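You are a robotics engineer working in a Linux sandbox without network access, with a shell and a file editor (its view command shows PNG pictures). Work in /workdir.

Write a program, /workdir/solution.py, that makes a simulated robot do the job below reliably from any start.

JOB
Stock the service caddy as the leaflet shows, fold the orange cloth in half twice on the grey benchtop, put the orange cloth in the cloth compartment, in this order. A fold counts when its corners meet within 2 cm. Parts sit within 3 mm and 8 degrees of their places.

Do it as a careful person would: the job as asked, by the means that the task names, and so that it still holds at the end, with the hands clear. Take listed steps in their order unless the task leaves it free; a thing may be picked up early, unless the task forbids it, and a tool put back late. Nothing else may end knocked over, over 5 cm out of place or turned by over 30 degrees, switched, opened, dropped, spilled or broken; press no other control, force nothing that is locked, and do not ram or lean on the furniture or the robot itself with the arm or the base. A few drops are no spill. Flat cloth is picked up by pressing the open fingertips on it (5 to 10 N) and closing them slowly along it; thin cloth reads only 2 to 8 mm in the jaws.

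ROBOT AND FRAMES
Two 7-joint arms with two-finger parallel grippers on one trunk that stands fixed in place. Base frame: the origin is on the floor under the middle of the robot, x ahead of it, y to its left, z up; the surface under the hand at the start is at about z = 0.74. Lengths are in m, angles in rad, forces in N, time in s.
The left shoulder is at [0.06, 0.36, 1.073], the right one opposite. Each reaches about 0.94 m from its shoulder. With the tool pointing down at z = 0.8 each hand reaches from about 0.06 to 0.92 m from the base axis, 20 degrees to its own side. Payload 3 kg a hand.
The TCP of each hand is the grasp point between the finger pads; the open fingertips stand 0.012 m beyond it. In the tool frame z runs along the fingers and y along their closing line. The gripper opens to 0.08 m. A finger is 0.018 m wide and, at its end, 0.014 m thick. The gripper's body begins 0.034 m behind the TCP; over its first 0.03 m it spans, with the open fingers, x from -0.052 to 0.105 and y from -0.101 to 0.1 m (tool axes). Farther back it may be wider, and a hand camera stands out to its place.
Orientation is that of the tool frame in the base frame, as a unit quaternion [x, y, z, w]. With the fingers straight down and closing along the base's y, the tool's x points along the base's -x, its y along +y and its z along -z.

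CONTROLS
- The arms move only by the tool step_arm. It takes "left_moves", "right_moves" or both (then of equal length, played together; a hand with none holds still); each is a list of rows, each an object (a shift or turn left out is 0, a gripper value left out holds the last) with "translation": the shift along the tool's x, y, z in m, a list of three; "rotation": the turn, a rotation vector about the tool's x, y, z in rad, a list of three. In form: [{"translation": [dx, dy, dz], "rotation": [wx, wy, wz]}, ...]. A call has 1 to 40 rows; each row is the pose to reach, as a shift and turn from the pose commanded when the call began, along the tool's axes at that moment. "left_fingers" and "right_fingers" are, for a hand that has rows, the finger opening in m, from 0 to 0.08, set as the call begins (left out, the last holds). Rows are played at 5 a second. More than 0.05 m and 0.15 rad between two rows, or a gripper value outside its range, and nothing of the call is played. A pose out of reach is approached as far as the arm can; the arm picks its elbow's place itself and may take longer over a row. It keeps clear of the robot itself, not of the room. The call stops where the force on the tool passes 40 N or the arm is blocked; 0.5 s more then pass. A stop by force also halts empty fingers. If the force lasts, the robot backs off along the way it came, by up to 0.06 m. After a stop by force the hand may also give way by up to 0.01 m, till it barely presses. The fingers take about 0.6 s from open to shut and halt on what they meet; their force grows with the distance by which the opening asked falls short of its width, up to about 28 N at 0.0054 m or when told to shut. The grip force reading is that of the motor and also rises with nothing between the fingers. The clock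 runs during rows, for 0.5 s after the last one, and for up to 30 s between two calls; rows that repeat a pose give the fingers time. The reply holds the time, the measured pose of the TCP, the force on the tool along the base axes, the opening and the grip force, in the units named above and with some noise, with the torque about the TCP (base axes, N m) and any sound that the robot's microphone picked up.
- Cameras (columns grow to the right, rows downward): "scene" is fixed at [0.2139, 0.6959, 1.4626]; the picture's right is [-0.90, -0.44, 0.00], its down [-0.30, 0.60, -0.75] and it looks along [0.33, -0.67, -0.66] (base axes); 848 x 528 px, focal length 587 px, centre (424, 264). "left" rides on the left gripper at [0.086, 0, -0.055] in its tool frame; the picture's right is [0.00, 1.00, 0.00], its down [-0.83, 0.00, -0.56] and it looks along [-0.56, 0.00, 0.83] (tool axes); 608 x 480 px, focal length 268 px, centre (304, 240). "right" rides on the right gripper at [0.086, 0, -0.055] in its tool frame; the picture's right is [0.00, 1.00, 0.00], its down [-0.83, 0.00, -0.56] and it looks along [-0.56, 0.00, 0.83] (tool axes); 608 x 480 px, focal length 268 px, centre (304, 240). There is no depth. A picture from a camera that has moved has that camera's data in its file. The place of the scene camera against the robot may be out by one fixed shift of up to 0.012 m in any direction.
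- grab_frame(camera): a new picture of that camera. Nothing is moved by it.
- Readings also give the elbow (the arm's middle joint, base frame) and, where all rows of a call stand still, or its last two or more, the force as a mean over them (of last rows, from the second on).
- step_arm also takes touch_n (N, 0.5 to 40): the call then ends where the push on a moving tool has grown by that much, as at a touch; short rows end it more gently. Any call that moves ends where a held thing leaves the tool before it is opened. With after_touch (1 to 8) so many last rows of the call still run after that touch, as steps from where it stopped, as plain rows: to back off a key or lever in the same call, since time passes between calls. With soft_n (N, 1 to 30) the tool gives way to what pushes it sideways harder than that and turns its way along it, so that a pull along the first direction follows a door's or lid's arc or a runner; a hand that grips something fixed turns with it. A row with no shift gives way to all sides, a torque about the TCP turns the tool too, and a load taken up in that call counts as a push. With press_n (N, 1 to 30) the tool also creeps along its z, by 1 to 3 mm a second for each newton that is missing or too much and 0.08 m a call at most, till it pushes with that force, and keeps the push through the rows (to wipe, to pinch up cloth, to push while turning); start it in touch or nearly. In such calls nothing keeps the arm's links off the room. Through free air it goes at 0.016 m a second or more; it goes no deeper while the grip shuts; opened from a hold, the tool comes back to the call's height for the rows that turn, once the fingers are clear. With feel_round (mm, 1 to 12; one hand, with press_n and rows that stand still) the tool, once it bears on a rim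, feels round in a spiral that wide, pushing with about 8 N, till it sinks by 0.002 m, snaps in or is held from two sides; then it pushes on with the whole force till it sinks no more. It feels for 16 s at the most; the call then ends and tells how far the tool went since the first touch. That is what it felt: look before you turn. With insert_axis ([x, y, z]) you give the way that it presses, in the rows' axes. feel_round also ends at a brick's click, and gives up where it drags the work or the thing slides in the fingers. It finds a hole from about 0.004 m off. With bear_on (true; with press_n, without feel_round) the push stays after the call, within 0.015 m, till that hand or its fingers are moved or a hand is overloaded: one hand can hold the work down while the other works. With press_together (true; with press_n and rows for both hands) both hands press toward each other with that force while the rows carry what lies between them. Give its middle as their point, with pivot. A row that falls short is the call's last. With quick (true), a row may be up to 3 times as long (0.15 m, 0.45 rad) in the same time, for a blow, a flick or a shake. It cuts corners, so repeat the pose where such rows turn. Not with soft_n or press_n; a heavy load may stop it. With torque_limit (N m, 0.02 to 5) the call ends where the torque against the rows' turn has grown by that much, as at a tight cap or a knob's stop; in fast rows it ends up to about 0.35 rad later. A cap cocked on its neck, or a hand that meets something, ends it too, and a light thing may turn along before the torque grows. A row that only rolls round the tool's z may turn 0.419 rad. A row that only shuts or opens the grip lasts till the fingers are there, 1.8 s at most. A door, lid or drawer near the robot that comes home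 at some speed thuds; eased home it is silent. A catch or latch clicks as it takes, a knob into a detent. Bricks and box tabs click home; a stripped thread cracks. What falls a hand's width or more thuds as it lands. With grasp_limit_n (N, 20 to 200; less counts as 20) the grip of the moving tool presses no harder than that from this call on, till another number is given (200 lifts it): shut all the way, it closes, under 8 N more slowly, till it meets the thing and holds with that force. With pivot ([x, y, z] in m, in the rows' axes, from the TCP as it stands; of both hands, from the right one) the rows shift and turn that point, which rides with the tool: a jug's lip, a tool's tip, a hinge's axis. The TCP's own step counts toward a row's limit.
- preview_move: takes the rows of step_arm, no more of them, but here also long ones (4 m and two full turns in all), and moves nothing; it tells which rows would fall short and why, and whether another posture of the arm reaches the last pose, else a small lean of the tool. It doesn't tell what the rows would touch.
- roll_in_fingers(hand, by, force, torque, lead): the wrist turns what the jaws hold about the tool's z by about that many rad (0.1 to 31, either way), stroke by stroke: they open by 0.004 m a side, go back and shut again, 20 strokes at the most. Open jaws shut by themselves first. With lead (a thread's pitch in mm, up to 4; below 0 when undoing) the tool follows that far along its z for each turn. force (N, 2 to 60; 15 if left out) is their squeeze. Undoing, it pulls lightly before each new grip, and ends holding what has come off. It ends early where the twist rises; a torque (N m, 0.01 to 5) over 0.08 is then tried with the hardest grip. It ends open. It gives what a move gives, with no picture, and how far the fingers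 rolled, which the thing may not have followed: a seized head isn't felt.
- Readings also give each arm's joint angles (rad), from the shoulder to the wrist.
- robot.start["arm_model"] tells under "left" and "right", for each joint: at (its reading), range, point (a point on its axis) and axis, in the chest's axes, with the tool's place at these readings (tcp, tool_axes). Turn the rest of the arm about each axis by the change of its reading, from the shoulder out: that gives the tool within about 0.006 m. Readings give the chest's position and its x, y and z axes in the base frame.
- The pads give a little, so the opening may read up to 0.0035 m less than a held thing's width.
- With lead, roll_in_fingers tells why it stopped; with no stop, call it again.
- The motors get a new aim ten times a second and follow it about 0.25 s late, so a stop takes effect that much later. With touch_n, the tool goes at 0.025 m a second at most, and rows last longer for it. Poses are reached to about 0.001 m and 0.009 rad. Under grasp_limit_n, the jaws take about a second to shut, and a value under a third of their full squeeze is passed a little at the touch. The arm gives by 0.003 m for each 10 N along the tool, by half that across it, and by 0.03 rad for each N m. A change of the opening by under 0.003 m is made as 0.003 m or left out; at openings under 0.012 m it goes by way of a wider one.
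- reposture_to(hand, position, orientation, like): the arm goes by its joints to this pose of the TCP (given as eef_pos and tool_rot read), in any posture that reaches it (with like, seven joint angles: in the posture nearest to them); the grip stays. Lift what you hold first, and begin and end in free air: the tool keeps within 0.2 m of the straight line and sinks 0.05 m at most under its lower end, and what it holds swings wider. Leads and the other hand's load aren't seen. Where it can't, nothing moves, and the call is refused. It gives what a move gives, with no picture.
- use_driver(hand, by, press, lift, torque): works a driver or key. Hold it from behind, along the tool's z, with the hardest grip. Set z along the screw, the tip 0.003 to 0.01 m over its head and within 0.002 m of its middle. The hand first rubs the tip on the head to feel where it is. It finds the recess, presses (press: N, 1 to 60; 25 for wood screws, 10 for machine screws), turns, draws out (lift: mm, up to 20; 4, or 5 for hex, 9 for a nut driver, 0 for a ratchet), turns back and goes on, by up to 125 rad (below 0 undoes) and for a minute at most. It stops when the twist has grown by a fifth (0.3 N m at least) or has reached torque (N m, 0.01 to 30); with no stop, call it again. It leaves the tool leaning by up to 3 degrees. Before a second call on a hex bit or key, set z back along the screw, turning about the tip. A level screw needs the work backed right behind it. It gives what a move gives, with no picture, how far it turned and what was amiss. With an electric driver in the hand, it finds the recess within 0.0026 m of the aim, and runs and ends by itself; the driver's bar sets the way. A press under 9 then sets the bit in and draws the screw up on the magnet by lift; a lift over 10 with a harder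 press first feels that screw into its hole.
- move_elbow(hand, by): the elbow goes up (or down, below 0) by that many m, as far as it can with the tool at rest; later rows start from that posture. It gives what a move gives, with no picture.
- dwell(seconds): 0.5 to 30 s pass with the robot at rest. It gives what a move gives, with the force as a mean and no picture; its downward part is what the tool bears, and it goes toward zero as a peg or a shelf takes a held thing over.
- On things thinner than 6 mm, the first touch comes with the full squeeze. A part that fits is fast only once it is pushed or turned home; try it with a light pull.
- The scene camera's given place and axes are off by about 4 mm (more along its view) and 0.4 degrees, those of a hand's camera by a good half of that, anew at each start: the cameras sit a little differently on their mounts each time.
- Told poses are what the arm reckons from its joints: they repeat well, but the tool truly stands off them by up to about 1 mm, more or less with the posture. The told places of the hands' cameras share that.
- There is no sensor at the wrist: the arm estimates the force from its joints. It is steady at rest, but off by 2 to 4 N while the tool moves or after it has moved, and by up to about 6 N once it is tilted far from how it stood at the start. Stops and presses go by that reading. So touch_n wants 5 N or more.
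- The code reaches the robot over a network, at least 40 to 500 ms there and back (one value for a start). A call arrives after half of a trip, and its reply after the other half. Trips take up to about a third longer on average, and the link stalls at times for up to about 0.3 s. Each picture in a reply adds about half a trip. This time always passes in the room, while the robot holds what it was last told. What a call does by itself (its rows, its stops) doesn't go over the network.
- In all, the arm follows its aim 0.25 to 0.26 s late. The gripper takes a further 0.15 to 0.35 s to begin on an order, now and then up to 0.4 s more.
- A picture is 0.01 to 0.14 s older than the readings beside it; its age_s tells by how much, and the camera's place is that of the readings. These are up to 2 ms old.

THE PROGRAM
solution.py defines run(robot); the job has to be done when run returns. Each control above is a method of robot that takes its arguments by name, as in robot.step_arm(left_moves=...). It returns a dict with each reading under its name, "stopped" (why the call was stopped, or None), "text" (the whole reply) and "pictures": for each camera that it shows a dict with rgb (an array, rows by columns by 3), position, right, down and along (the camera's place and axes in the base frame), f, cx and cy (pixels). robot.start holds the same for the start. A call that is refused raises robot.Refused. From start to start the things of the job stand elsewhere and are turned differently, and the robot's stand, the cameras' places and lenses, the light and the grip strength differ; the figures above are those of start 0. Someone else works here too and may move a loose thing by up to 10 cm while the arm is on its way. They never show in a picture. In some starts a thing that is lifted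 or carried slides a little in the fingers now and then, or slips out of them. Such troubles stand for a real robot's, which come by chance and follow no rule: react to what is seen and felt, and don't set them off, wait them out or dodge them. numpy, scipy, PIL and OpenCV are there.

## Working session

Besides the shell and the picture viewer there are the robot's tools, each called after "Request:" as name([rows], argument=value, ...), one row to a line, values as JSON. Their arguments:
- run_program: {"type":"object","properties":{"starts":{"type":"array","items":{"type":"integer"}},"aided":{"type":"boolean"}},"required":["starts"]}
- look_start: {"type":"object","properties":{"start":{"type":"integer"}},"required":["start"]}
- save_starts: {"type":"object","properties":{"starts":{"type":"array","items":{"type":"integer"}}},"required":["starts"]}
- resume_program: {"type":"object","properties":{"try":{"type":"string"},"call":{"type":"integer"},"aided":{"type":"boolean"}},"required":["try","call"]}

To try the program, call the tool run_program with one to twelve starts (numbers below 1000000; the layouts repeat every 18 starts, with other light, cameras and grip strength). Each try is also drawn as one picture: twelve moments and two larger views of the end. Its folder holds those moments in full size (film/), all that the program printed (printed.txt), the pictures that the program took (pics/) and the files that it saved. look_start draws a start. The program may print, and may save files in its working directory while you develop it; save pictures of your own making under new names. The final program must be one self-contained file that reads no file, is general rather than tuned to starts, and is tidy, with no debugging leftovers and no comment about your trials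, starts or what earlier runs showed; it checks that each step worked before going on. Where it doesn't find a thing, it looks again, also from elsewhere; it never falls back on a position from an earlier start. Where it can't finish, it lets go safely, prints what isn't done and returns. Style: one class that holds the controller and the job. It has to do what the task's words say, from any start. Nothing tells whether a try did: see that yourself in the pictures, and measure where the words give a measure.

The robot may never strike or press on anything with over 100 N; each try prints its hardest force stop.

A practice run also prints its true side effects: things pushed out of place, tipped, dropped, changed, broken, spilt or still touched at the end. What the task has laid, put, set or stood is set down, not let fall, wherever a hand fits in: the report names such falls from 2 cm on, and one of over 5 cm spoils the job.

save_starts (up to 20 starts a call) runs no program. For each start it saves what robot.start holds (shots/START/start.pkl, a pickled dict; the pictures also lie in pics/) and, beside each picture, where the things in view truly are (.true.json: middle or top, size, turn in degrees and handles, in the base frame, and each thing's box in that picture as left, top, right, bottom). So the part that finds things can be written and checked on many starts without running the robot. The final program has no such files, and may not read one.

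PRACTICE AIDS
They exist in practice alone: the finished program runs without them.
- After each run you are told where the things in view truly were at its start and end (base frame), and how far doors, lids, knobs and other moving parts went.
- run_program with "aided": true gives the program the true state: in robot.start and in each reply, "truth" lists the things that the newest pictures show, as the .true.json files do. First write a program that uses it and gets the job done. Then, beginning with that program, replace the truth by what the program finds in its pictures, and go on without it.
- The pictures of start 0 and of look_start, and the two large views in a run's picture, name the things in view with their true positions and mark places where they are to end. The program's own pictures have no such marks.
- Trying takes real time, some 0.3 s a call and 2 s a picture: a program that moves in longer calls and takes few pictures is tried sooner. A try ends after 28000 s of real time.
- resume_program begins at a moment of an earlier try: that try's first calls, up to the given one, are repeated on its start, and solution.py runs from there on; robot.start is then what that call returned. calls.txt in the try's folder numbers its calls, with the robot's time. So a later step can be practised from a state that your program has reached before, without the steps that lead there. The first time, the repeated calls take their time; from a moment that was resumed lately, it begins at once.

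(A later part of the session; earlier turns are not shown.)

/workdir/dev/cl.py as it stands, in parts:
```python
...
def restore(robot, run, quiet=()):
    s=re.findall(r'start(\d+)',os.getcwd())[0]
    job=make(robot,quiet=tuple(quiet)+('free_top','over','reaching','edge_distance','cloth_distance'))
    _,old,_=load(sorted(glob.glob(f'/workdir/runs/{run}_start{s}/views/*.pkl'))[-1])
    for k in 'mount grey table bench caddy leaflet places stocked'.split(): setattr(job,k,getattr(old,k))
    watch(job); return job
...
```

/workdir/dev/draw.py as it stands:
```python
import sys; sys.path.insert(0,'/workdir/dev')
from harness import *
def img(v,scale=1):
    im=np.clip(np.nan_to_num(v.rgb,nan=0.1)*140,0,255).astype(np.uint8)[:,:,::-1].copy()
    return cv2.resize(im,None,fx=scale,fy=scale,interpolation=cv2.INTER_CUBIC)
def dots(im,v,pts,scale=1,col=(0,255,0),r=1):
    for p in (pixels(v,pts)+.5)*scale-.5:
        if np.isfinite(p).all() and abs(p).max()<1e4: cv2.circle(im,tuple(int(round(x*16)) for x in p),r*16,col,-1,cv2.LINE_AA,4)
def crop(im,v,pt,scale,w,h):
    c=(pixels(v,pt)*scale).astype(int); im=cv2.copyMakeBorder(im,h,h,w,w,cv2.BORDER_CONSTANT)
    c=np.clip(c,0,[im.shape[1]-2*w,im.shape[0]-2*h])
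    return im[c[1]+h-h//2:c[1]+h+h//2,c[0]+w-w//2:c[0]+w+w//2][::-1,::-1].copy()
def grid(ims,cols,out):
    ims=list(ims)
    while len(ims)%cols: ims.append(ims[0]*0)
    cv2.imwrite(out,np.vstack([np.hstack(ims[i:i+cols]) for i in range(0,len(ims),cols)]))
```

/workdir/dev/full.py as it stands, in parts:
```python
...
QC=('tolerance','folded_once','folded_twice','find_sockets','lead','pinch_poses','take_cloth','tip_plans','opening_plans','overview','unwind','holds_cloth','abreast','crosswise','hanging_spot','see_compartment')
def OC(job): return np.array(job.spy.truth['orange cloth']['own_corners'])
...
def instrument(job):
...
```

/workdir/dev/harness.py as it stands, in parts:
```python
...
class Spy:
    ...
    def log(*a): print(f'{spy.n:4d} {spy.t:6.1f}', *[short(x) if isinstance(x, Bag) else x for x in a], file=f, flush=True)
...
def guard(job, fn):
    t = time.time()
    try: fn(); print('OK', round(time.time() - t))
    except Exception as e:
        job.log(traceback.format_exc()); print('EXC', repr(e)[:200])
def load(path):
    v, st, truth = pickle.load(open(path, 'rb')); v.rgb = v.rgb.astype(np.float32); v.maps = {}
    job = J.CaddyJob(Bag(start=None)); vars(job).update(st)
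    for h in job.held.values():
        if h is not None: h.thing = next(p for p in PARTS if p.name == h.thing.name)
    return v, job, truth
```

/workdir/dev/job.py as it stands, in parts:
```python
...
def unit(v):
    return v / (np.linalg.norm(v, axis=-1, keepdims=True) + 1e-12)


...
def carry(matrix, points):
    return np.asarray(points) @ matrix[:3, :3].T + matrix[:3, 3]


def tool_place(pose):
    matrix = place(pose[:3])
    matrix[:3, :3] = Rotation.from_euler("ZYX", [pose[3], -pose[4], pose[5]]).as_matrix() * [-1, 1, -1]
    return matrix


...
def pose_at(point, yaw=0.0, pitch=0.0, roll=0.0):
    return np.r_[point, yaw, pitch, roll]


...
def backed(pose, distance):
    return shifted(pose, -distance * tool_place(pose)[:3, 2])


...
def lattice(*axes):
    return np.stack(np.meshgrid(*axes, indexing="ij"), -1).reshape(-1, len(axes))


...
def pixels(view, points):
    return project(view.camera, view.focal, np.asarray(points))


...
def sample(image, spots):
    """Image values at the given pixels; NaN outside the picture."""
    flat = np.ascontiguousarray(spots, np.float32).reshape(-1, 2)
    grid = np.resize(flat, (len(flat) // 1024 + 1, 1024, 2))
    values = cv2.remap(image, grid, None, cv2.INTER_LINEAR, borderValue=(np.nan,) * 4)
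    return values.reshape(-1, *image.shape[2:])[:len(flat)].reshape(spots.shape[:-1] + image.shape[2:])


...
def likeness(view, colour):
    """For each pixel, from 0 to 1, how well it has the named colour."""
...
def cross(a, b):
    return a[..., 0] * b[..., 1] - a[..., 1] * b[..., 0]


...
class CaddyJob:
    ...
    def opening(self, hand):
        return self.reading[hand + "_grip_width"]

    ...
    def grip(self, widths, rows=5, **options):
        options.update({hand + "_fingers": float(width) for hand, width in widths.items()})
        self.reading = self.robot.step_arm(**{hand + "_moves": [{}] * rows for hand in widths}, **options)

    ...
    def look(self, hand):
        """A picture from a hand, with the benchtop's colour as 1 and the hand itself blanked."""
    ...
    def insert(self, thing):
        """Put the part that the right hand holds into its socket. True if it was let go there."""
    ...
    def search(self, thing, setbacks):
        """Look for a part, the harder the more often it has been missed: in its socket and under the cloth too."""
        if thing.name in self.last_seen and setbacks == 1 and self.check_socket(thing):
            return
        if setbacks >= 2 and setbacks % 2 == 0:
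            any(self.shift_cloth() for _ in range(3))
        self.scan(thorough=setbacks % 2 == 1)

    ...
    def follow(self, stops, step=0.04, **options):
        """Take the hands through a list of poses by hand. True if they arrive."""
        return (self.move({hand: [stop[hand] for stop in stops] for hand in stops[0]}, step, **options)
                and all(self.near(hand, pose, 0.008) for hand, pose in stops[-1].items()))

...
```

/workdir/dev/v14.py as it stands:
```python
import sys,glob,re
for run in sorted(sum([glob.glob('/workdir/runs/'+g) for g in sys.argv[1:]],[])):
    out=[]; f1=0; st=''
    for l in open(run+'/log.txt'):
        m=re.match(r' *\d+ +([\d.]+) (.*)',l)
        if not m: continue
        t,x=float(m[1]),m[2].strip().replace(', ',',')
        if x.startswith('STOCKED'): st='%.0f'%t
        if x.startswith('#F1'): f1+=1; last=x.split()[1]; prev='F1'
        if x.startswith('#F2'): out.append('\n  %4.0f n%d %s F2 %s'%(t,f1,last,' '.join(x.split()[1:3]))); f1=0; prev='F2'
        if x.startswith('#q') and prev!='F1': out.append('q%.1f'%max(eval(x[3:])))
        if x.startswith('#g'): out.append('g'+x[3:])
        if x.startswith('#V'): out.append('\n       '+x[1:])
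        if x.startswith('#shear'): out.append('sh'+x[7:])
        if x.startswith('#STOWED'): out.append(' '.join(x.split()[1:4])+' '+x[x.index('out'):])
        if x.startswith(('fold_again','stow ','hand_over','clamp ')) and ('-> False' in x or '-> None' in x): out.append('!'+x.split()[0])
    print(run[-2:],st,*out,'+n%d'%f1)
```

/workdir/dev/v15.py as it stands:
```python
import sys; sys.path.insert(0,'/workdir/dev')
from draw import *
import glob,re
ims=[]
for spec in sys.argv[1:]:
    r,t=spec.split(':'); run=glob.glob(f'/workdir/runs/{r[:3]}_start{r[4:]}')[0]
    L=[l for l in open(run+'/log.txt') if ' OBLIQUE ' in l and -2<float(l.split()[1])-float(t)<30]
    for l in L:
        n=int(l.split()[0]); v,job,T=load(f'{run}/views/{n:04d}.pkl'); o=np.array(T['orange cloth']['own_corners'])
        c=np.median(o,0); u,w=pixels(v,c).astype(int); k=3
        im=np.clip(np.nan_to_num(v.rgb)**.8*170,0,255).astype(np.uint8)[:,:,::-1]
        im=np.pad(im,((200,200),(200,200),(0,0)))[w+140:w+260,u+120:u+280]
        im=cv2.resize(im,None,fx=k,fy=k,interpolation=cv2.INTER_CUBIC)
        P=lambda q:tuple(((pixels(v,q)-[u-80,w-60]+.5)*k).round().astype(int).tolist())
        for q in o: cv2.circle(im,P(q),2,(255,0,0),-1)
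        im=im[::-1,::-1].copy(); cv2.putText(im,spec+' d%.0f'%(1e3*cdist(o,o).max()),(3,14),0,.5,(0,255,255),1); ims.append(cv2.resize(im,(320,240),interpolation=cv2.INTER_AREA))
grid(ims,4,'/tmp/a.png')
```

View /tmp/a.png

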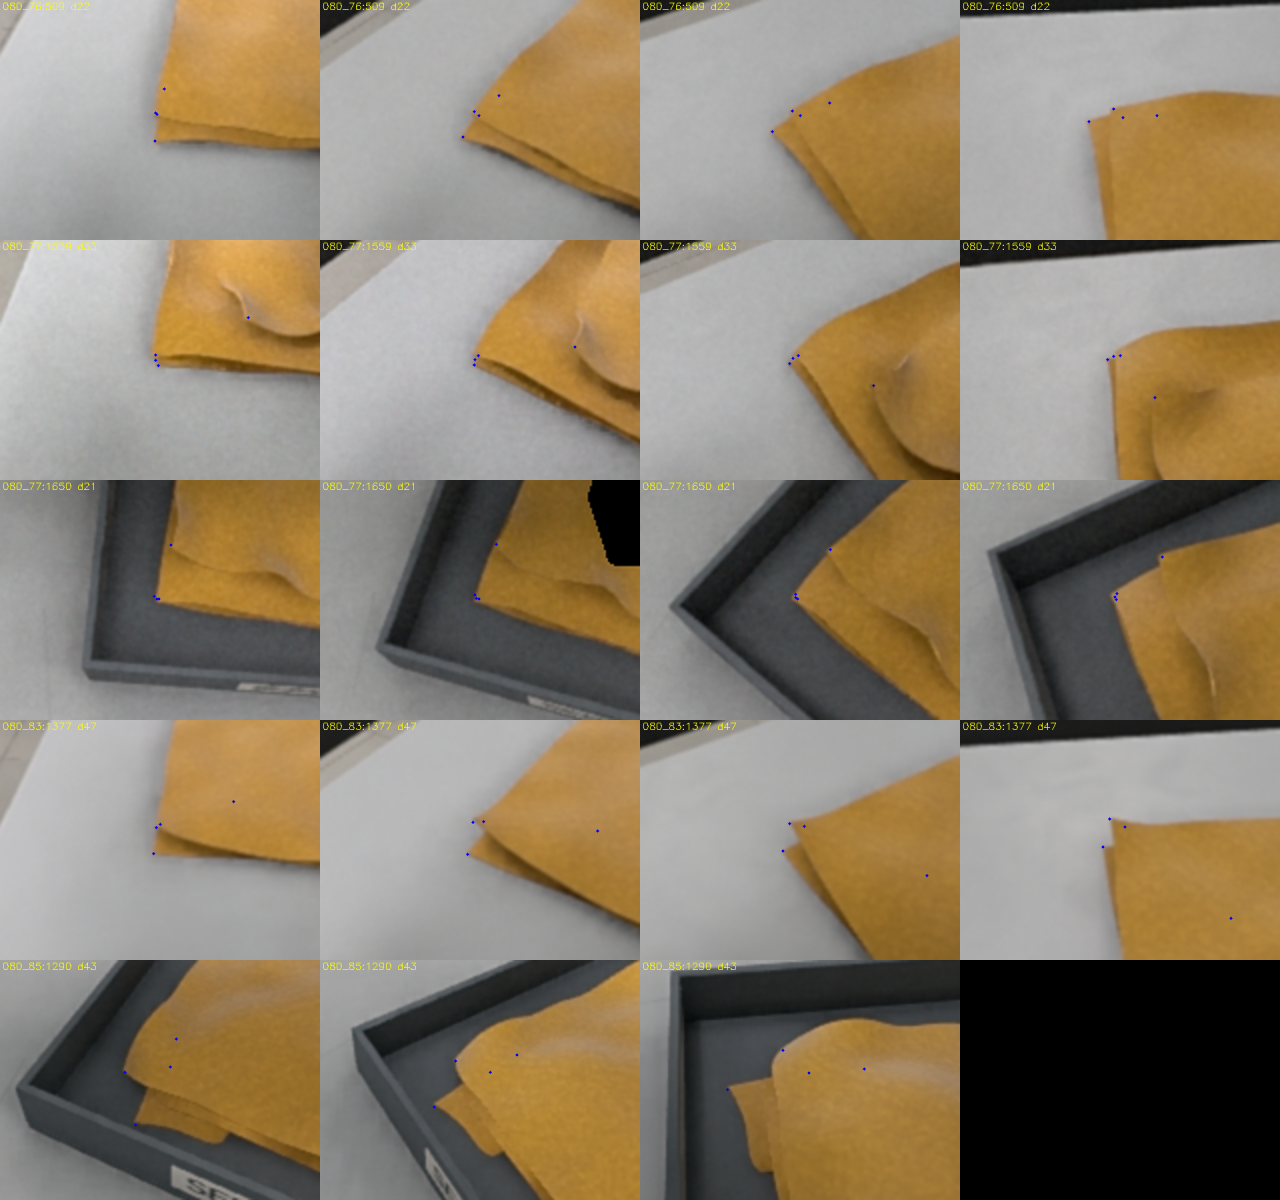

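```bash
cd /workdir; cat > dev/v16.py <<'EOF'
import sys,glob,re,collections
tot=collections.Counter(); cnt=collections.Counter(); tr=collections.Counter()
for run in sorted(sum([glob.glob('/workdir/runs/'+g) for g in sys.argv[2:]],[])):
    out=[]; t0=None; prev=None; kind=''
    for l in open(run+'/log.txt'):
        m=re.match(r' *\d+ +([\d.]+) (.*)',l)
        if not m: continue
        t,x=float(m[1]),m[2].strip()
        if x.startswith('STOCKED'): t0=t
        if t0 is None: continue
        if x.startswith('PLAN'): kind=re.search(r'kind=(\w+)',x)[1]
        if x.startswith('TRUE'): out.append('%d'%round(10*float(x.split()[-2])))
        if x.startswith('#q') and prev=='M': q=eval(x[3:]); out.append('(%s%.1f)'%('eelsr'[q.index(max(q))],max(q)))
        if x.startswith(('open_cloth','fold_again','stow ')):
            r=x.split('-> ')[1].split()[0]; k={'tip':'T','pair':'P','hem':'H','middle':'M','':'?'}[kind] if x[0]=='o' else x[0].upper()
            out.append(k+('!' if r in('mishap','False') else '')); tot[k]+=t-t0; cnt[k]+=1; t0=t; tr[prev,k]+=1; prev=k; kind=''
    if sys.argv[1]=='1': print(run[-2:],''.join(out))
print({k:(cnt[k],round(tot[k]/cnt[k])) for k in cnt}); print(sorted((str(a)+b,n) for (a,b),n in tr.items() if n>1))
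EOF
python3 dev/v16.py 1 '080*'; python3 dev/v16.py 0 '063*'
```

```text
75 2T3P3P!3P3P3T3P3P!3P4P7H10M5(s1.4)H5P3T4P8H8H8M5(r1.4)H4P4T4P3P5P7P7H8M5(s2.8)H4P3T4P5P8P8P7P7
76 2T3P6H10M5(s0.5)F33S3T3P5P!4P3P7H10M5(r1.0)F33S3T4P4P5P3T3P5P7H9M5(r2.7)H8M5(e2.5)H8H10M5(r5.4)H8H10M5(r5.2)H8H10M5(r5.5)H4P!3
77 2T4P4P3T3P4P7P7P4T3P4P2T3P3P!3P2P2T3P!4P4P5H8H8H9T4P4P7H8M5(r0.9)F33S3T4P3P3T3P4P7H!6
78 2T4P8H10M5(s1.8)H8M5(s1.7)H5P3T3P3P5T3P8M5(r2.4)H8M5(s1.7)H8M5(r1.3)H8M5(s1.9)H8M5(r1.1)F33S3T4P4P8M5(s1.7)H8M5(r0.9)F33S3T4P!4P6H9
79 2T3P4P7H8M5(r0.7)F33S3T4P4P!4P!4T5P3P5P3T3P3P6P5T3P4P3T3P3P5T3P4P!2P4H7H8M5(s1.6)H7
80 3T5P6P5P3T3P3P5P7H8H8M5(l0.7)F33S!2T3P5P7H7H8M5(r0.9)F22S3T4P!4P5P4T3P3P4T4P4P
81 2T4P4P9M5(r0.7)F33S3T3P4P4T4P4P3T2P3P!3P3P7P8H9H10M5(s1.1)H5P4T3P4P7H9M5(r1.5)P4P3T3P4P8H9H9M5(r3.1)
83 2T4P5P8H9M5(l0.6)F33S3T4P!3P6P!4P6P3T4P3P6P8H9M5(r1.1)H8M5(r3.2)P9M5(r0.7)F22S3T2P4P7P6P5P8T4P6P6P5T4P
85 3T3P4P7P!4P4P8H10H9H9T4P4P6H10H10M5(l0.6)F33S2T3P5P!4P4P5T4P8H8M5(s1.1)H8M5(r4.4)H8M5(l0.8)F3
86 2T3P4P3T2P6P6P5T3P3P5T4P4P7H8H8M5(s1.3)H4P3T4P5P8H8M5(s2.5)H5P6P6P8P6H7T3P!3P!3P4P8H9P8P6
88 2T2P5P!4P7H8M5(r0.7)F33S3T4P3P4T4P!4P!3P5P7H9M5(r0.7)F33S3T2P3P2T3P3P3T3P3P2
89 3T3P8H10H10M5(s0.9)F23S3T5P!4P6P4T4P3P7P8M5(r0.7)F22S3T3P4P4T3P3P4T5P5P5P7P7P7T6P7H9M5(r1.3)H8M5(l0.7)F
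{'T': (70, 47), 'P': (199, 47), 'H': (70, 42), 'M': (44, 41), 'F': (18, 43), 'S': (16, 94)}
[('FS', 16), ('HH', 16), ('HM', 39), ('HP', 9), ('HT', 3), ('MF', 18), ('MH', 23), ('MP', 2), ('NoneT', 12), ('PH', 31), ('PM', 5), ('PP', 118), ('PT', 39), ('ST', 16), ('TP', 70)]
{'T': (49, 45), 'P': (148, 47), 'H': (67, 42), 'M': (46, 42), 'F': (19, 41), 'S': (13, 81)}
[('FS', 13), ('FT', 6), ('HH', 17), ('HM', 43), ('HP', 6), ('MF', 19), ('MH', 22), ('MP', 4), ('NoneT', 12), ('PH', 28), ('PM', 3), ('PP', 90), ('PT', 25), ('ST', 5), ('TP', 48)]
```

```bash
cd /workdir
cat > dev/v17.py <<'EOF'
import sys; sys.path.insert(0,'/workdir/dev')
from draw import *
import glob,re
ims=[]
for run in sorted(glob.glob('/workdir/runs/080*')+glob.glob('/workdir/runs/063*')):
    L=open(run+'/log.txt').read().splitlines(); seen=[]; 
    for i,l in enumerate(L):
        if ' #F1 ' in l:
            rest=L[i:]; j=next((k for k,m in enumerate(rest) if ' PLAN ' in m or '#jut' in m),None); 
            if j is None or 'kind=hem' not in rest[j]: continue
            k=next((k for k,m in enumerate(rest) if ' TRUE ' in m),None)
            if k is None: continue
            op=float(rest[k].split()[-2]); w=[re.search(r' w([\d.]+)',m)[1] for m in rest[j:k] if '_fingers\': 0.0,' in m or "_fingers': 0.0}" in m]
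            s=[m.split()[2] for m in rest[j:k] if ' #s' in m]
            print(run[-11:-8],run[-2:],l.split('#F1')[1].split()[0],'w',[round(1e3*float(x),1) for x in w],s,'open',op)
            if op<.6 and '080' in run:
                for n in (int(l.split()[0]),int(rest[k].split()[0])):
                    ims.append(cv2.resize(cv2.imread(glob.glob(f'{run}/cloth/*{n:04d}.png')[0]),(300,225),interpolation=cv2.INTER_AREA))
grid(ims,4,'/tmp/a.png')
EOF
python3 dev/v17.py
```

```text
063 54 [[-5,-7,19],[-5,-17,1]] w [1.8, 2.3] ['#s238'] open 0.83
063 55 [[-1,6,4],[20,-12,0]] w [2.2, 2.2] ['#s240'] open 0.8
063 55 [[0,4,1],[-14,7,1]] w [1.9, 2.5] ['#s241'] open 0.84
063 55 [[-25,-2,20],[17,10,1]] w [1.8, 2.0] ['#s239'] open 0.84
063 57 [[-2,2,7],[-49,-28,5]] w [1.8, 2.2] [] open 0.36
063 57 [[6,1,28],[-2,-8,2]] w [2.2, 2.2] ['#s228'] open 0.79
063 57 [[0,10,5],[0,9,2]] w [2.2, 2.2] ['#s228'] open 0.5
063 57 [[1,-3,15],[15,15,0]] w [11.2, 1.4, 2.2] ['#s233'] open 0.83
063 59 [[-30,-14,5],[46,18,0]] w [1.8, 2.2] ['#s242'] open 0.74
063 59 [[-2,-4,1],[20,4,0]] w [2.2, 1.8] ['#s240'] open 0.73
063 59 [[-1,0,1],[22,5,0]] w [2.2, 2.2] ['#s241'] open 0.73
063 59 [[-3,-13,3],[-13,15,0]] w [2.2, 7.6] ['#s232'] open 0.49
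063 60 [[-7,17,4],[15,11,1]] w [1.8, 2.0] ['#s241'] open 0.83
063 60 [[-34,-18,18],[-1,-21,3]] w [1.8, 2.2] ['#s249'] open 0.85
063 62 [[-2,7,7],[3,4,1]] w [1.9, 2.3] ['#s247'] open 0.71
063 62 [[-1,5,7],[7,15,12]] w [2.1, 2.3] ['#s243'] open 0.73
063 62 [[-155,0,7],[139,19,14]] w [2.5, 2.5] ['#s247'] open 0.71
063 62 [[-17,-4,29],[0,18,5]] w [29.8, 2.1, 3.2] ['#s243'] open 0.71
063 64 [[-1,-9,2],[-20,0,2]] w [2.0, 2.3] ['#s242'] open 0.83
063 64 [[-1,-1,2],[-18,-3,2]] w [2.0, 2.3] ['#s242'] open 0.83
063 66 [[-36,-12,20],[0,8,0]] w [2.1, 0.0, 3.0] ['#s244'] open 0.51
063 66 [[-18,-5,7],[0,-9,3]] w [7.3, 1.8] ['#s243'] open 0.8
080 75 [[-6,9,2],[-7,13,10]] w [1.8, 2.9] ['#s240'] open 0.47
080 75 [[-2,-3,6],[-3,-4,7]] w [0.4, 4.0, 2.2] ['#s244'] open 0.44
080 75 [[-3,-2,0],[-18,5,5]] w [2.2, 2.2] ['#s242'] open 0.43
080 76 [[3,16,15],[10,8,18]] w [1.4, 0.0, 10.9] ['#s239'] open 0.82
080 76 [[-36,-20,6],[26,23,10]] w [1.8, 2.2] ['#s245'] open 0.81
080 76 [[-6,-6,3],[-19,-20,6]] w [1.9, 2.4] ['#s237'] open 0.84
080 76 [[-3,-5,9],[-16,-19,4]] w [1.8, 2.2] ['#s236'] open 0.81
080 76 [[-3,-4,6],[-2,-10,6]] w [0.0, 2.6, 2.2] ['#s237'] open 0.43
080 78 [[-2,-10,24],[4,-13,7]] w [1.8, 2.4] ['#s246'] open 0.83
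080 78 [[0,4,1],[6,7,0]] w [3.3, 2.4] ['#s246'] open 0.52
080 78 [[2,2,4],[0,10,13]] w [8.7, 2.7] ['#s233'] open 0.79
080 78 [[0,9,14],[-22,-1,5]] w [1.8, 2.4] ['#s244'] open 0.81
080 78 [[-2,-1,0],[-2,8,5]] w [2.4, 1.8] ['#s243'] open 0.8
080 78 [[0,8,15],[-23,1,4]] w [2.1, 2.4] ['#s241'] open 0.82
080 78 [[7,2,15],[25,-1,1]] w [1.8, 3.0] ['#s241'] open 0.82
080 79 [[-5,-7,13],[-3,-8,5]] w [2.0, 2.3] ['#s236'] open 0.74
080 81 [[1,-4,9],[22,22,3]] w [0.0, 2.8, 2.5] ['#s243'] open 0.48
080 83 [[0,-19,17],[3,0,1]] w [2.2, 2.2] ['#s244'] open 0.82
080 85 [[-16,-11,37],[8,19,0]] w [2.4, 2.4] ['#s252'] open 0.83
080 85 [[-5,6,1],[4,18,10]] w [2.4, 2.4] ['#s241'] open 0.84
080 86 [[-17,10,16],[-2,10,2]] w [2.0, 0.0, 3.2] ['#s233'] open 0.42
080 86 [[-1,1,6],[18,8,10]] w [0.0, 34.0, 1.8, 2.2] ['#s240'] open 0.47
080 89 [[-2,-7,6],[-2,4,7]] w [1.5, 2.3] ['#s238'] open 0.77
```

View /tmp/a.png

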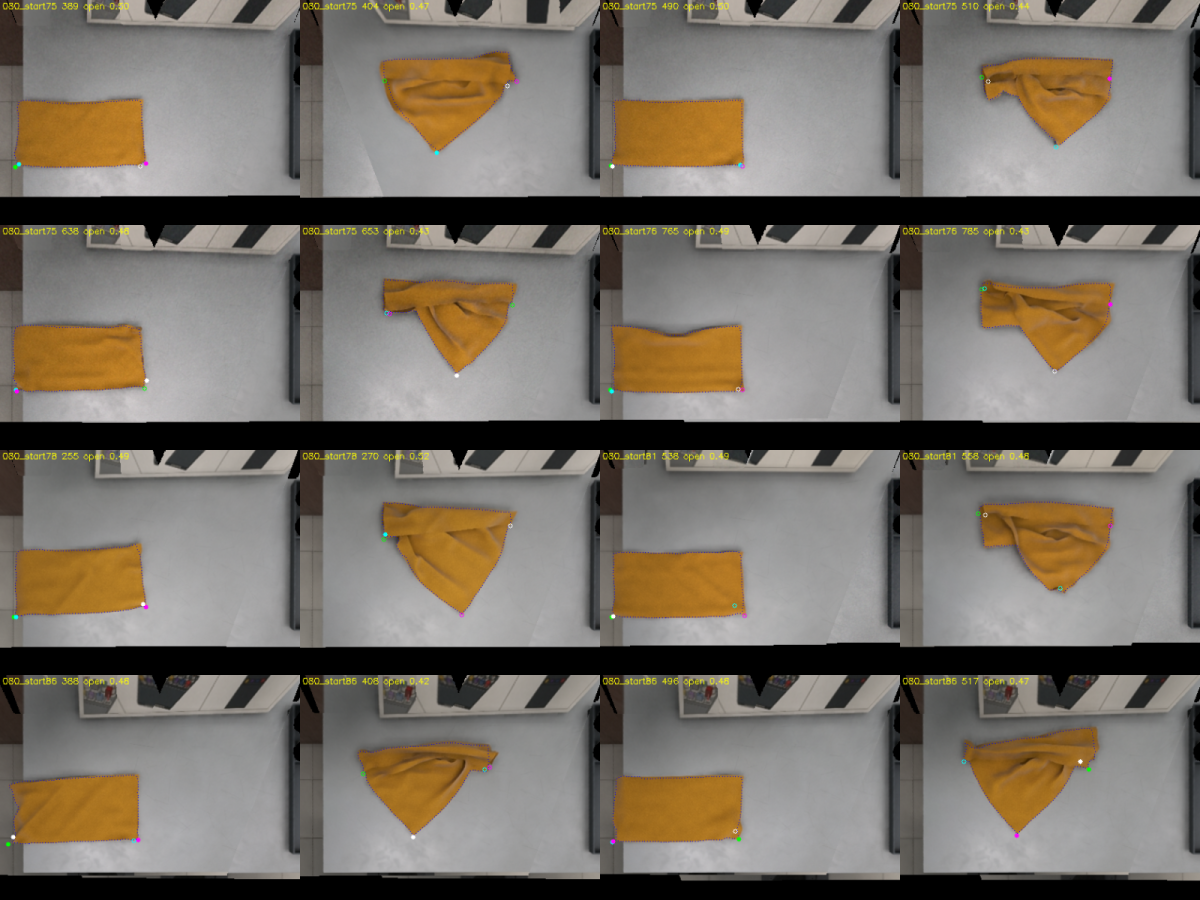

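```bash
cd /workdir; cat > dev/v18.py <<'EOF'
import sys; sys.path.insert(0,'/workdir/dev')
from draw import *
import glob,re
rows=[]
for run in sorted(sum([glob.glob('/workdir/runs/'+g) for g in sys.argv[1:]],[])):
    L=open(run+'/log.txt').read().splitlines()
    for i,l in enumerate(L):
        if ' #F1 ' not in l: continue
        j=max(k for k in range(i) if ' PLAN ' in L[k]); seg=L[j:i]
        h=next(m for m in seg if re.match(r' *\d+ +[\d.]+ hang ',m)); o=np.array(eval(h.split('OC ')[1].split(' cpu')[0]))
        T0=np.array(eval(re.search(r'TRUE (\[\[.*\]\])',[m for m in L[:j] if ' TRUE ' in m][-1])[1]))
        spots=np.array([eval(x) for x in re.findall(r'\((\[[-\d., ]+\]), ',L[j].split('holds=')[1])])
        near=np.argsort(T0[:,0])[:2]; near=near[np.argsort(-T0[near,1])]; far=np.setdiff1d(range(4),near); far=far[np.argsort(-T0[far,1])]
        dz=1e3*(o[near,2]-o[far,2]); d=1e3*np.linalg.norm(spots-T0[near,:2],axis=1)
        Z=[re.search(r'Z\[ *([-\d.]+) +([-\d.]+)\]',m) for m in seg if "_fingers': 0.0" in m and 'press_n' in m]; W=[re.search(r' w([\d.]+)',m)[1] for m in seg if "_fingers': 0.0" in m and 'press_n' in m and '. 2r' in m]
        M=[re.search(r'M\[([-\d., ]+)\]',m)[1].split(',')[1] for m in seg if '. 3r' in m and 'press_n' in m]
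        p=eval(l.split('#F1')[1].split()[0])
        print(run[-2:],'d%.0f,%.0f'%tuple(d),'dz%+.0f,%+.0f'%tuple(dz),'x%+d,%+d y%+d,%+d'%(p[0][0],p[1][0],p[0][1],p[1][1]),'Z'+','.join('%.0f'%float(z[2]) for z in Z if z and '. 2r' in z.string),'w'+','.join('%.0f'%(1e4*float(w)) for w in W),end=' | ' if len(rows)%2==0 else '\n'); rows.append(1)
EOF
python3 dev/v18.py '080*'
```

```text
75 d151,149 dz-21,-5 x-6,-7 y+9,+13 Z6,-3 w22,18 | 75 d146,147 dz-2,-7 x-2,-3 y-3,-4 Z4,-2 w18,25
75 d142,148 dz+1,-26 x-3,-18 y-2,+5 Z4,-4 w25,22 | 76 d144,143 dz-2,+4 x+1,+0 y+7,+12 Z3,-1 w22,22
76 d141,148 dz-15,+1 x+0,-4 y+13,+20 Z-3,0 w22,22 | 76 d144,133 dz+1,+4 x+3,+10 y+16,+8 Z1,0 w22,22
76 d147,147 dz-34,-25 x-36,+26 y-20,+23 Z-2,-2 w22,22 | 76 d147,146 dz-4,-20 x-6,-19 y-6,-20 Z4,0 w24,19
76 d148,147 dz-5,-17 x-3,-16 y-5,-19 Z1,0 w24,22 | 76 d148,145 dz-3,-3 x-3,-2 y-4,-10 Z3,0 w19,24
77 d148,142 dz-24,+7 x-21,+3 y+26,+9 Z0,-1 w22,19 | 78 d145,138 dz-1,+8 x-2,+4 y-10,-13 Z1,-6 w21,18
78 d151,143 dz-2,+23 x+0,+6 y+4,+7 Z3,-1 w18,21 | 78 d142,143 dz+0,+0 x+2,+0 y+2,+10 Z4,-6 w24,21
78 d145,147 dz-1,-24 x+0,-22 y+9,-1 Z6,-1 w24,24 | 78 d145,146 dz-3,+0 x-2,-2 y-1,+8 Z6,-8 w24,21
78 d146,147 dz-7,-15 x+0,-23 y+8,+1 Z1,-4 w21,21 | 78 d145,145 dz-1,+0 x+1,-1 y+1,+8 Z6,-3 w27,21
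78 d140,146 dz+2,-26 x+7,+25 y+2,-1 Z3,-4 w24,24 | 78 d146,146 dz-8,+2 x+5,+0 y-3,+10 Z3,-6 w24,21
79 d143,141 dz+3,-13 x+0,+2 y-8,+1 Z3,-4 w23,23 | 79 d148,145 dz-6,-24 x-5,-3 y-7,-8 Z3,-1 w23,26
80 d145,143 dz-16,-1 x-2,-1 y+8,+10 Z4,-6 w24,24 | 80 d145,141 dz-2,+3 x+1,+8 y+4,+10 Z3,-5 w21,24
81 d147,146 dz+0,-6 x+3,-3 y-2,+2 Z3,-3 w25,25 | 81 d147,142 dz+6,-16 x+1,+22 y-4,+22 Z7,-1 w19,19
81 d135,143 dz+31,-16 x+18,-2 y+2,+6 Z8,-2 w19,19 | 81 d137,145 dz-23,-8 x-20,+5 y-8,-15 Z9,-5 w19,22
83 d145,148 dz-10,-6 x-1,-4 y-7,+6 Z1,-3 w22,22 | 83 d146,143 dz-10,-16 x+0,+3 y-19,+0 Z4,-1 w22,22
83 d149,144 dz-14,+0 x-17,-2 y+13,+8 Z3,-1 w22,22 | 83 d146,146 dz-4,-11 x+1,-32 y-6,-34 Z-0,-0 w18,22
85 d143,147 dz+15,-13 x-7,-3 y+10,-10 Z4,-3 w24,24 | 85 d143,145 dz-9,-9 x-16,+8 y-11,+19 Z0,0 w20,24
85 d143,140 dz-3,+6 x-5,+4 y+6,+18 Z-4,-4 w24,24 | 85 d144,152 dz+0,-8 x+1,-8 y-9,-13 Z-3,-4 w20,20
86 d148,146 dz-29,-3 x-17,-2 y+10,+10 Z3,-1 w20,22 | 86 d145,146 dz-8,-22 x-1,+18 y+1,+8 Z3,1 w22,22
88 d148,146 dz-1,-2 x-3,+3 y+6,-4 Z3,-7 w23,21 | 88 d151,143 dz-3,-17 x-5,-2 y+1,-1 Z1,-6 w23,23
89 d143,142 dz-9,-1 x-4,+0 y+10,+17 Z3,-0 w19,27 | 89 d145,145 dz-3,-2 x-2,-1 y-4,+0 Z-4,4 w19,23
89 d142,146 dz+1,-2 x-2,-2 y-7,+4 Z4,-6 w19,19 | 89 d141,143 dz-16,+1 x+1,+0 y-3,-4 Z4,-1 w23,23
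```

```bash
cd /workdir; ls runs/080_start83/pics | wc -l; ls runs/080_start83/pics | sed -n '1,6p'; grep -h -B14 -A6 " hand_over " runs/080_start83/log.txt | grep -v "find_caddy" | sed -n 6,20p | cut -c1-150; for s in 76 80 83 85 79 81 88 89 78; do grep -h "#jut\|#w\|hand_over" runs/080_start$s/log.txt | awk -v s=$s 'BEGIN{printf s" "} /hand_over/{print $1,$NF=="True"?"":"F"; next} {printf "%s%s ",$3,$4}' | tr '\n' ';'; echo; done
```

```text
292
000_left.json
000_left.png
000_right.json
000_right.png
000_scene.json
000_scene.png
 259  555.9 clamp [[0.462, 0.2652], [0.3159, 0.2615], [0.3199, 0.1167], [0.4637, 0.1223]] -> {end=[0.389, 0.2634] edge=[0.3895, 0.2429] way=[0.0276, -
 260  562.2   . 28r l[0.4207, 0.0294, 1.008] w0.0029 F[-1.8, -0.6, 0.1]   
 261  566.9   . 20r r[0.4223, -0.1083, 0.9614] w0.0799 F[1.2, 2.4, 1.8] {'right_fingers': 0.08}  
 262  568.8   . 6r r[0.4199, -0.04, 0.9496] w0.0799 F[0.3, 0.6, 2.8]   
 263  571.4   . 5r r[0.4201, -0.0405, 0.9496] w0.0018 F[0.3, -0.5, 1.4] {'right_fingers': 0.0}  
 263  571.4 #w1.8
 264  573.5   . 4r l[0.4208, 0.0297, 1.0079] w0.0497 F[-0.3, -0.1, 0.5] {'left_fingers': 0.05}  
 265  575.8   . 8r l[0.4199, 0.2303, 1.09] w0.0497 F[-0.4, -0.7, 1.4]   
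 266  579.1   . 13r r[0.42, -0.0399, 0.9498] w0.0018 F[-0.4, -0.1, 0.0]   
 266  579.1 hand_over {end=[0.389, 0.2634] edge=[0.3895, 0.2429] way=[0.0276, -0.9996] leaf=0.0140} -> True  
 267  586.8   . 35r r[0.3951, -0.498, 0.7642] w0.0022 F[-2.0, 0.6, 0.6]   
 268  588.9   . 4r r[0.3952, -0.4978, 0.7642] w0.0299 F[-2.1, 0.4, -0.2] {'right_fingers': 0.03}  
 269  590.6   . 5r r[0.3958, -0.4983, 0.9112] w0.0299 F[-2.3, -0.1, 2.1]   
 269  590.6 release (right) 0.0300 -> None OC [[0.477, -0.33, 0.741], [0.479, -0.299, 0.747], [0.321, -0.376, 0.745], [0.32, -0.375, 0.745]] 
 269  590.6 stow [[0.462, 0.2652], [0.3159, 0.2615], [0.3199, 0.1167], [0.4637, 0.1223]] -> True OC [[0.477, -0.33, 0.741], [0.479, -0.299, 0.747], [0
76 #jut17 #w2.2 #jut20 #w2.6 #w2.4 278 ;#jut18 #w2.2 #jut21 #w2.7 #w1.9 450 ;
80 #jut13 #w2.1 #jut18 #w2.4 #w0.0 387 F;#jut18 #w2.1 #jut21 #w3.2 #w2.4 536 ;
83 #jut18 #w2.2 #jut21 #w2.9 #w1.8 266 ;#jut20 #w2.2 #jut24 #w2.9 #w2.5 572 ;
85 #jut20 #w2.4 #jut22 #w3.1 #w2.7 503 ;#jut19 #w2.0 
79 #jut20 #w2.3 #jut22 #w3.0 #w2.6 288 ;
81 #jut22 #w2.2 #jut22 #w3.4 #w2.5 277 ;
88 #jut20 #w2.1 #jut18 #w2.9 #w2.5 431 ;#jut15 #w2.1 #jut23 #w2.9 #w2.5 688 ;
89 #jut21 #w2.3 #jut23 #w3.0 #w2.7 315 ;#jut17 #w2.3 #jut21 #w2.7 #w2.7 527 ;#jut23 #w2.3 
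78 #jut18 #w2.1 #jut18 #w3.0 #w2.4 536 ;#jut20 #w2.1 #jut18 #w3.0 #w2.4 704 ;
```

```bash
cd /workdir
sed -n '260,262p' runs/080_start83/calls.txt
cat > solution.py <<'EOF'
import sys; sys.path.insert(0,'/workdir/dev')
from full import *
def run(robot):
    job=restore(robot,'080',QC); instrument(job); os.makedirs('cloth',exist_ok=True)
    def go():
        top=pose_at((0.42,0.03,job.table+0.27),-math.pi/2,0.15); leaf=.014
        def pic(): v=job.look('right'); cv2.imwrite(f'cloth/h{job.spy.n:04d}.jpg',np.clip(np.nan_to_num(v.rgb)*150,0,255).astype(np.uint8)[::-1,::-1,::-1]); job.log('#pic',(1e3*OC(job)).round().astype(int).tolist())
        for i,(dx,depth,down) in enumerate(((0,.024,.5),(0,.024,.33),(-.02,.024,.5),(0,.033,.5))):
            side=carry(tool_place(top),[depth-HALF/2,0,FINGERTIP-leaf+HALF*down])+[dx,0,0]
            taking=backed(pose_at(side,math.pi/2,math.pi/2-top[4]),FINGERTIP)
            before=pose_at(backed(taking,0.1)[:3]+[0,-0.05,0.03],math.pi/2,0.6)
            if i==0: job.follow([{'right':before}],grips={'right':.08}); pic()
            job.follow([{'right':backed(taking,.07)}]); i or pic()
            job.follow([{'right':taking}]*2,.015); i or pic()
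            job.grip({'right':0}); job.log('#w',dx,depth,down,job.opening('right'),job.reading['stopped']); i>1 or pic()
            job.grip({'right':.08}); job.follow([{'right':backed(taking,.07)}])
        pic()
    guard(job,go)
EOF
```

```text
260 562.2 s step_arm
261 566.9 s step_arm
262 568.8 s step_arm
```

Request:
resume_program(try="080_start83", call=260, aided=true)

```text
start 83: the program ran to its end; ended at 606 s after 27 calls; force stops 2, the hardest at 40 N; side effects: wiper is still touched; picture: runs/081_start83/film.png
truly, at the start (base frame, m): white cleaner bottle middle [0.336, 0.195, 0.776], turned -133.0 degrees; black battery pack middle [0.467, 0.154, 0.769], turned -7.0 degrees; green screw tube middle [0.438, 0.024, 0.769], turned 7.0 degrees; brown oil bottle middle [0.311, -0.088, 0.77], turned -82.0 degrees; yellow grease pot middle [0.307, 0.105, 0.76], turned 24.0 degrees; purple fuse box middle [0.32, 0.011, 0.76], turned 21.0 degrees; blue servo tester middle [0.574, 0.022, 0.767], turned -24.0 degrees; red horn box middle [0.484, -0.008, 0.761], turned -6.0 degrees; orange cloth middle [0.446, -0.164, 0.759], its own corners [[0.549, -0.145, 0.741], [0.473, -0.221, 0.741], [0.388, -0.185, 0.771], [0.467, -0.096, 0.759]], 23% lying open; grey benchtop top [0.543, -0.175, 0.74], turned -90.0 degrees; cloth compartment top [0.396, -0.453, 0.744], turned -90.0 degrees; service caddy middle [0.455, -0.453, 0.752], turned -90.0 degrees; service caddy leaflet middle [0.736, -0.067, 0.873], turned -90.0 degrees
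truly, at the end (base frame, m): black battery pack middle [0.583, -0.43, 0.773], turned 90.0 degrees; green screw tube middle [0.583, -0.477, 0.773], turned 86.0 degrees; blue servo tester middle [0.521, -0.476, 0.771], turned 90.0 degrees; red horn box middle [0.52, -0.524, 0.765], turned 90.0 degrees; orange cloth middle [0.418, 0.024, 0.936], its own corners [[0.403, 0.07, 0.854], [0.393, 0.062, 0.861], [0.431, 0.08, 0.863], [0.424, 0.079, 0.86]], 8% lying open; grey benchtop top [0.543, -0.175, 0.74], turned -90.0 degrees; service caddy leaflet middle [0.736, -0.067, 0.873], turned -90.0 degrees; service caddy middle [0.455, -0.453, 0.752], turned -90.0 degrees
OK 114
```

```bash
cd /workdir; grep -h "#\|Error\|STOP" runs/081_start83/log.txt | cut -c6-200; python3 - <<'EOF'
import sys; sys.path.insert(0,'/workdir/dev')
from draw import *
import glob
grid([cv2.resize(cv2.imread(p),(400,316),interpolation=cv2.INTER_AREA) for p in sorted(glob.glob('/workdir/runs/081_start83/cloth/h*.jpg'))],3,'/tmp/a.png')
EOF
```

```text
 565.6 #pic [[404, 73, 854], [394, 65, 862], [433, 81, 863], [426, 81, 861]]
 568.1 #pic [[403, 73, 854], [393, 65, 862], [432, 81, 863], [425, 81, 860]]
 570.3 #pic [[405, 73, 854], [395, 65, 862], [434, 81, 863], [427, 81, 861]]
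 573.5 #w 0 0.024 0.5 0.0025 None
 573.5 #pic [[405, 75, 855], [395, 67, 862], [439, 79, 863], [431, 81, 861]]
 582.9 #w 0 0.024 0.33 0.0025 None
 582.9 #pic [[405, 70, 853], [396, 65, 861], [437, 75, 861], [429, 75, 859]]
 592.0 #w -0.02 0.024 0.5 0.0022 None
 601.6 #w 0 0.033 0.5 0.0025 None
 605.4 #pic [[403, 70, 854], [394, 61, 861], [431, 80, 863], [425, 79, 860]]
```

View /tmp/a.png

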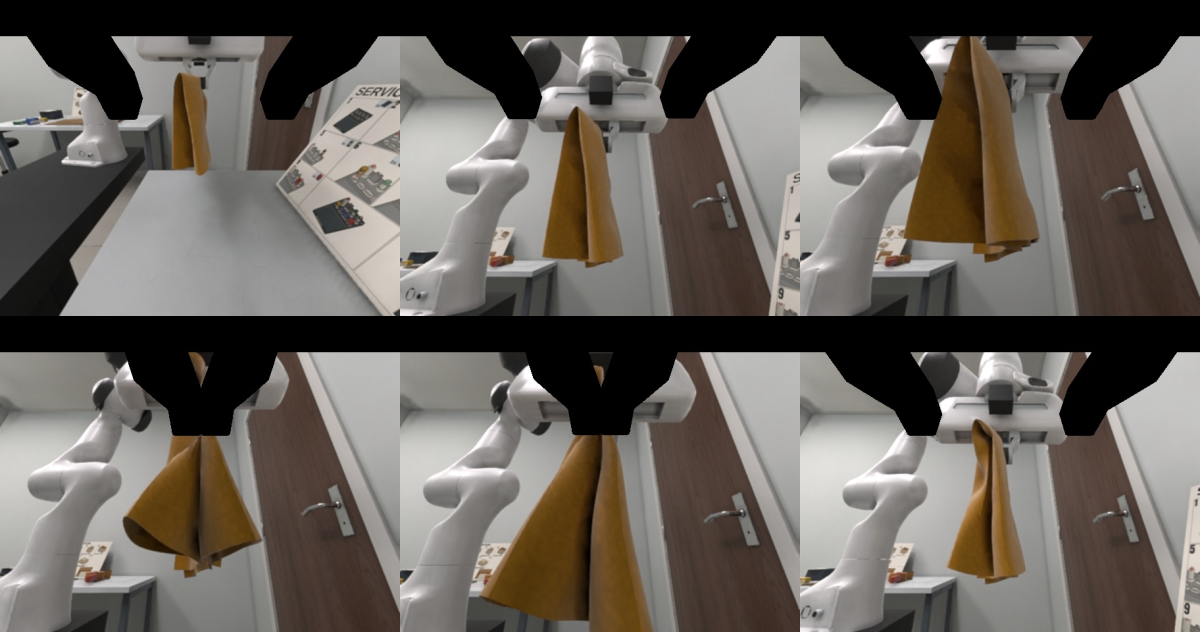

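```bash
cd /workdir
cat > dev/v19.py <<'EOF'
import sys; sys.path.insert(0,'/workdir/dev')
from draw import *
import glob,re
ims=[]; rows=[]
def hem_depth(view,around):
    sight=unit(around-view.camera[:3,3]); across=unit(np.cross(sight,view.camera[:3,1]))
    axes,marks=np.array([across,np.cross(sight,across)]),np.arange(-0.08,0.08,0.0005)
    sp=pixels(view,around+lattice(marks,marks)@axes).reshape(len(marks),len(marks),2)
    lk=sample(likeness(view,'orange'),sp); mask=~(lk<0.5)
    depth=cv2.distanceTransform(mask.astype(np.uint8),cv2.DIST_L2,5)*.0005
    light=np.log(sample(view.rgb,sp)[...,:2].sum(2)+.01)
    g=cv2.GaussianBlur(light,(0,0),1.5); gx,gy=np.gradient(g); g2=cv2.GaussianBlur(light,(0,0),4); hx,hy=np.gradient(g2)
    r=np.nan_to_num(np.hypot(gx-hx,gy-hy))*2
    near=np.hypot(*np.meshgrid(marks,marks))<.05
    return r*near*(depth>.005),depth,light
for run in sorted(glob.glob('/workdir/runs/080*')):
    L=open(run+'/log.txt').read().splitlines()
    for i,l in enumerate(L):
        if ' corner_gap ' not in l: continue
        ns=sorted({int(m.split()[0]) for m in L[i-25:i] if ' OBLIQUE ' in m and os.path.exists(f'{run}/views/{int(m.split()[0]):04d}.pkl')})
        C=np.array(eval(re.search(r'\[\[.*\]\]',l)[0])); k,fl=l.split(']] ')[1].split()[:2]; around=np.r_[C[int(k)],float(fl)+.01]; res=[]; row=[]
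        for n in ns:
            v,job,T=load(f'{run}/views/{n:04d}.pkl'); o=np.array(T['orange cloth']['own_corners'])
            r,depth,light=hem_depth(v,around); res.append([r[depth>d].max() for d in (.012,.016,.02)])
            row.append(cv2.resize(np.clip(np.dstack([r*2500*(depth>.016),r*2500,r*2500*(depth<.016)+40*(depth>0)]),0,255).astype(np.uint8)[40:-40,40:-40],(100,100),interpolation=cv2.INTER_AREA))
        d=1e3*cdist(o,o).max(); res=np.array(res)*1e3
        rows.append((d,'%s %s k%s d%.0f g%.0f '%(run[-2:],l.split()[1][:-2],k,d,1e3*float(l.split('-> ')[1].split()[0]))+' '.join('/'.join('%.0f'%x for x in res[:,j]) for j in range(3))))
for r in sorted(rows): print(r[1])
EOF
python3 dev/v19.py
```

```text
88 1598 k1 d7 g4 23/23/24/27 23/23/22/24 23/23/21/24
88 912 k2 d9 g4 87/87/29/25 23/23/29/23 20/23/22/20
81 681 k1 d11 g14 28/35/30/38 28/35/30/38 28/35/30/38
88 1516 k2 d11 g8 24/25/30/28 24/25/27/28 23/25/27/28
78 1291 k2 d12 g8 229/252/59/25 20/22/19/25 16/14/19/19
89 1128 k2 d12 g14 21/22/26/28 21/22/26/25 21/22/26/25
78 1375 k1 d12 g5 155/152/137/103 97/113/49/25 17/20/22/19
79 749 k1 d12 g16 62/56/41/35 28/32/34/35 27/32/31/35
78 1792 k1 d13 g10 133/146/122/82 133/146/119/30 21/32/19/21
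78 1708 k2 d13 g6 251/267/61/26 33/35/22/25 15/15/18/20
79 656 k2 d13 g13 28/25/31/34 28/24/31/34 26/24/31/34
83 1480 k1 d14 g11 18/16/21/22 17/12/21/21 17/0/21/21
80 1414 k2 d15 g17 29/40/23/25 18/17/23/25 18/17/18/25
89 1214 k1 d16 g18 31/58/57/39 27/20/25/25 27/20/22/23
89 596 k2 d16 g13 21/20/21/22 20/20/21/21 20/20/21/20
83 537 k2 d17 g10 14/15/16/18 14/15/15/18 14/15/15/18
80 1509 k1 d18 g20 99/118/130/82 43/55/51/30 30/28/25/25
81 593 k2 d19 g8 29/24/30/34 29/24/30/30 29/23/30/30
89 679 k1 d19 g12 33/20/23/22 21/20/23/21 20/20/23/21
88 993 k1 d19 g21 199/118/123/73 56/99/110/27 25/20/25/24
80 984 k2 d20 g16 207/237/109/25 33/36/23/25 19/18/20/25
77 1661 k1 d21 g1 116/107/146/124 116/107/146/124 34/24/49/54
76 972 k2 d22 g15 66/71/49/25 17/17/23/23 17/16/19/21
76 523 k2 d22 g4 23/20/23/24 22/18/23/24 19/17/21/24
85 1202 k2 d23 g16 24/24/26/28 24/24/26/28 21/24/26/28
77 1575 k2 d33 g3 257/285/290/301 132/73/96/301 132/58/96/92
85 1298 k1 d43 g19 76/70/37/26 24/27/26/25 23/24/23/25
83 1394 k2 d47 g20 16/17/20/20 16/17/20/19 14/16/20/19
```

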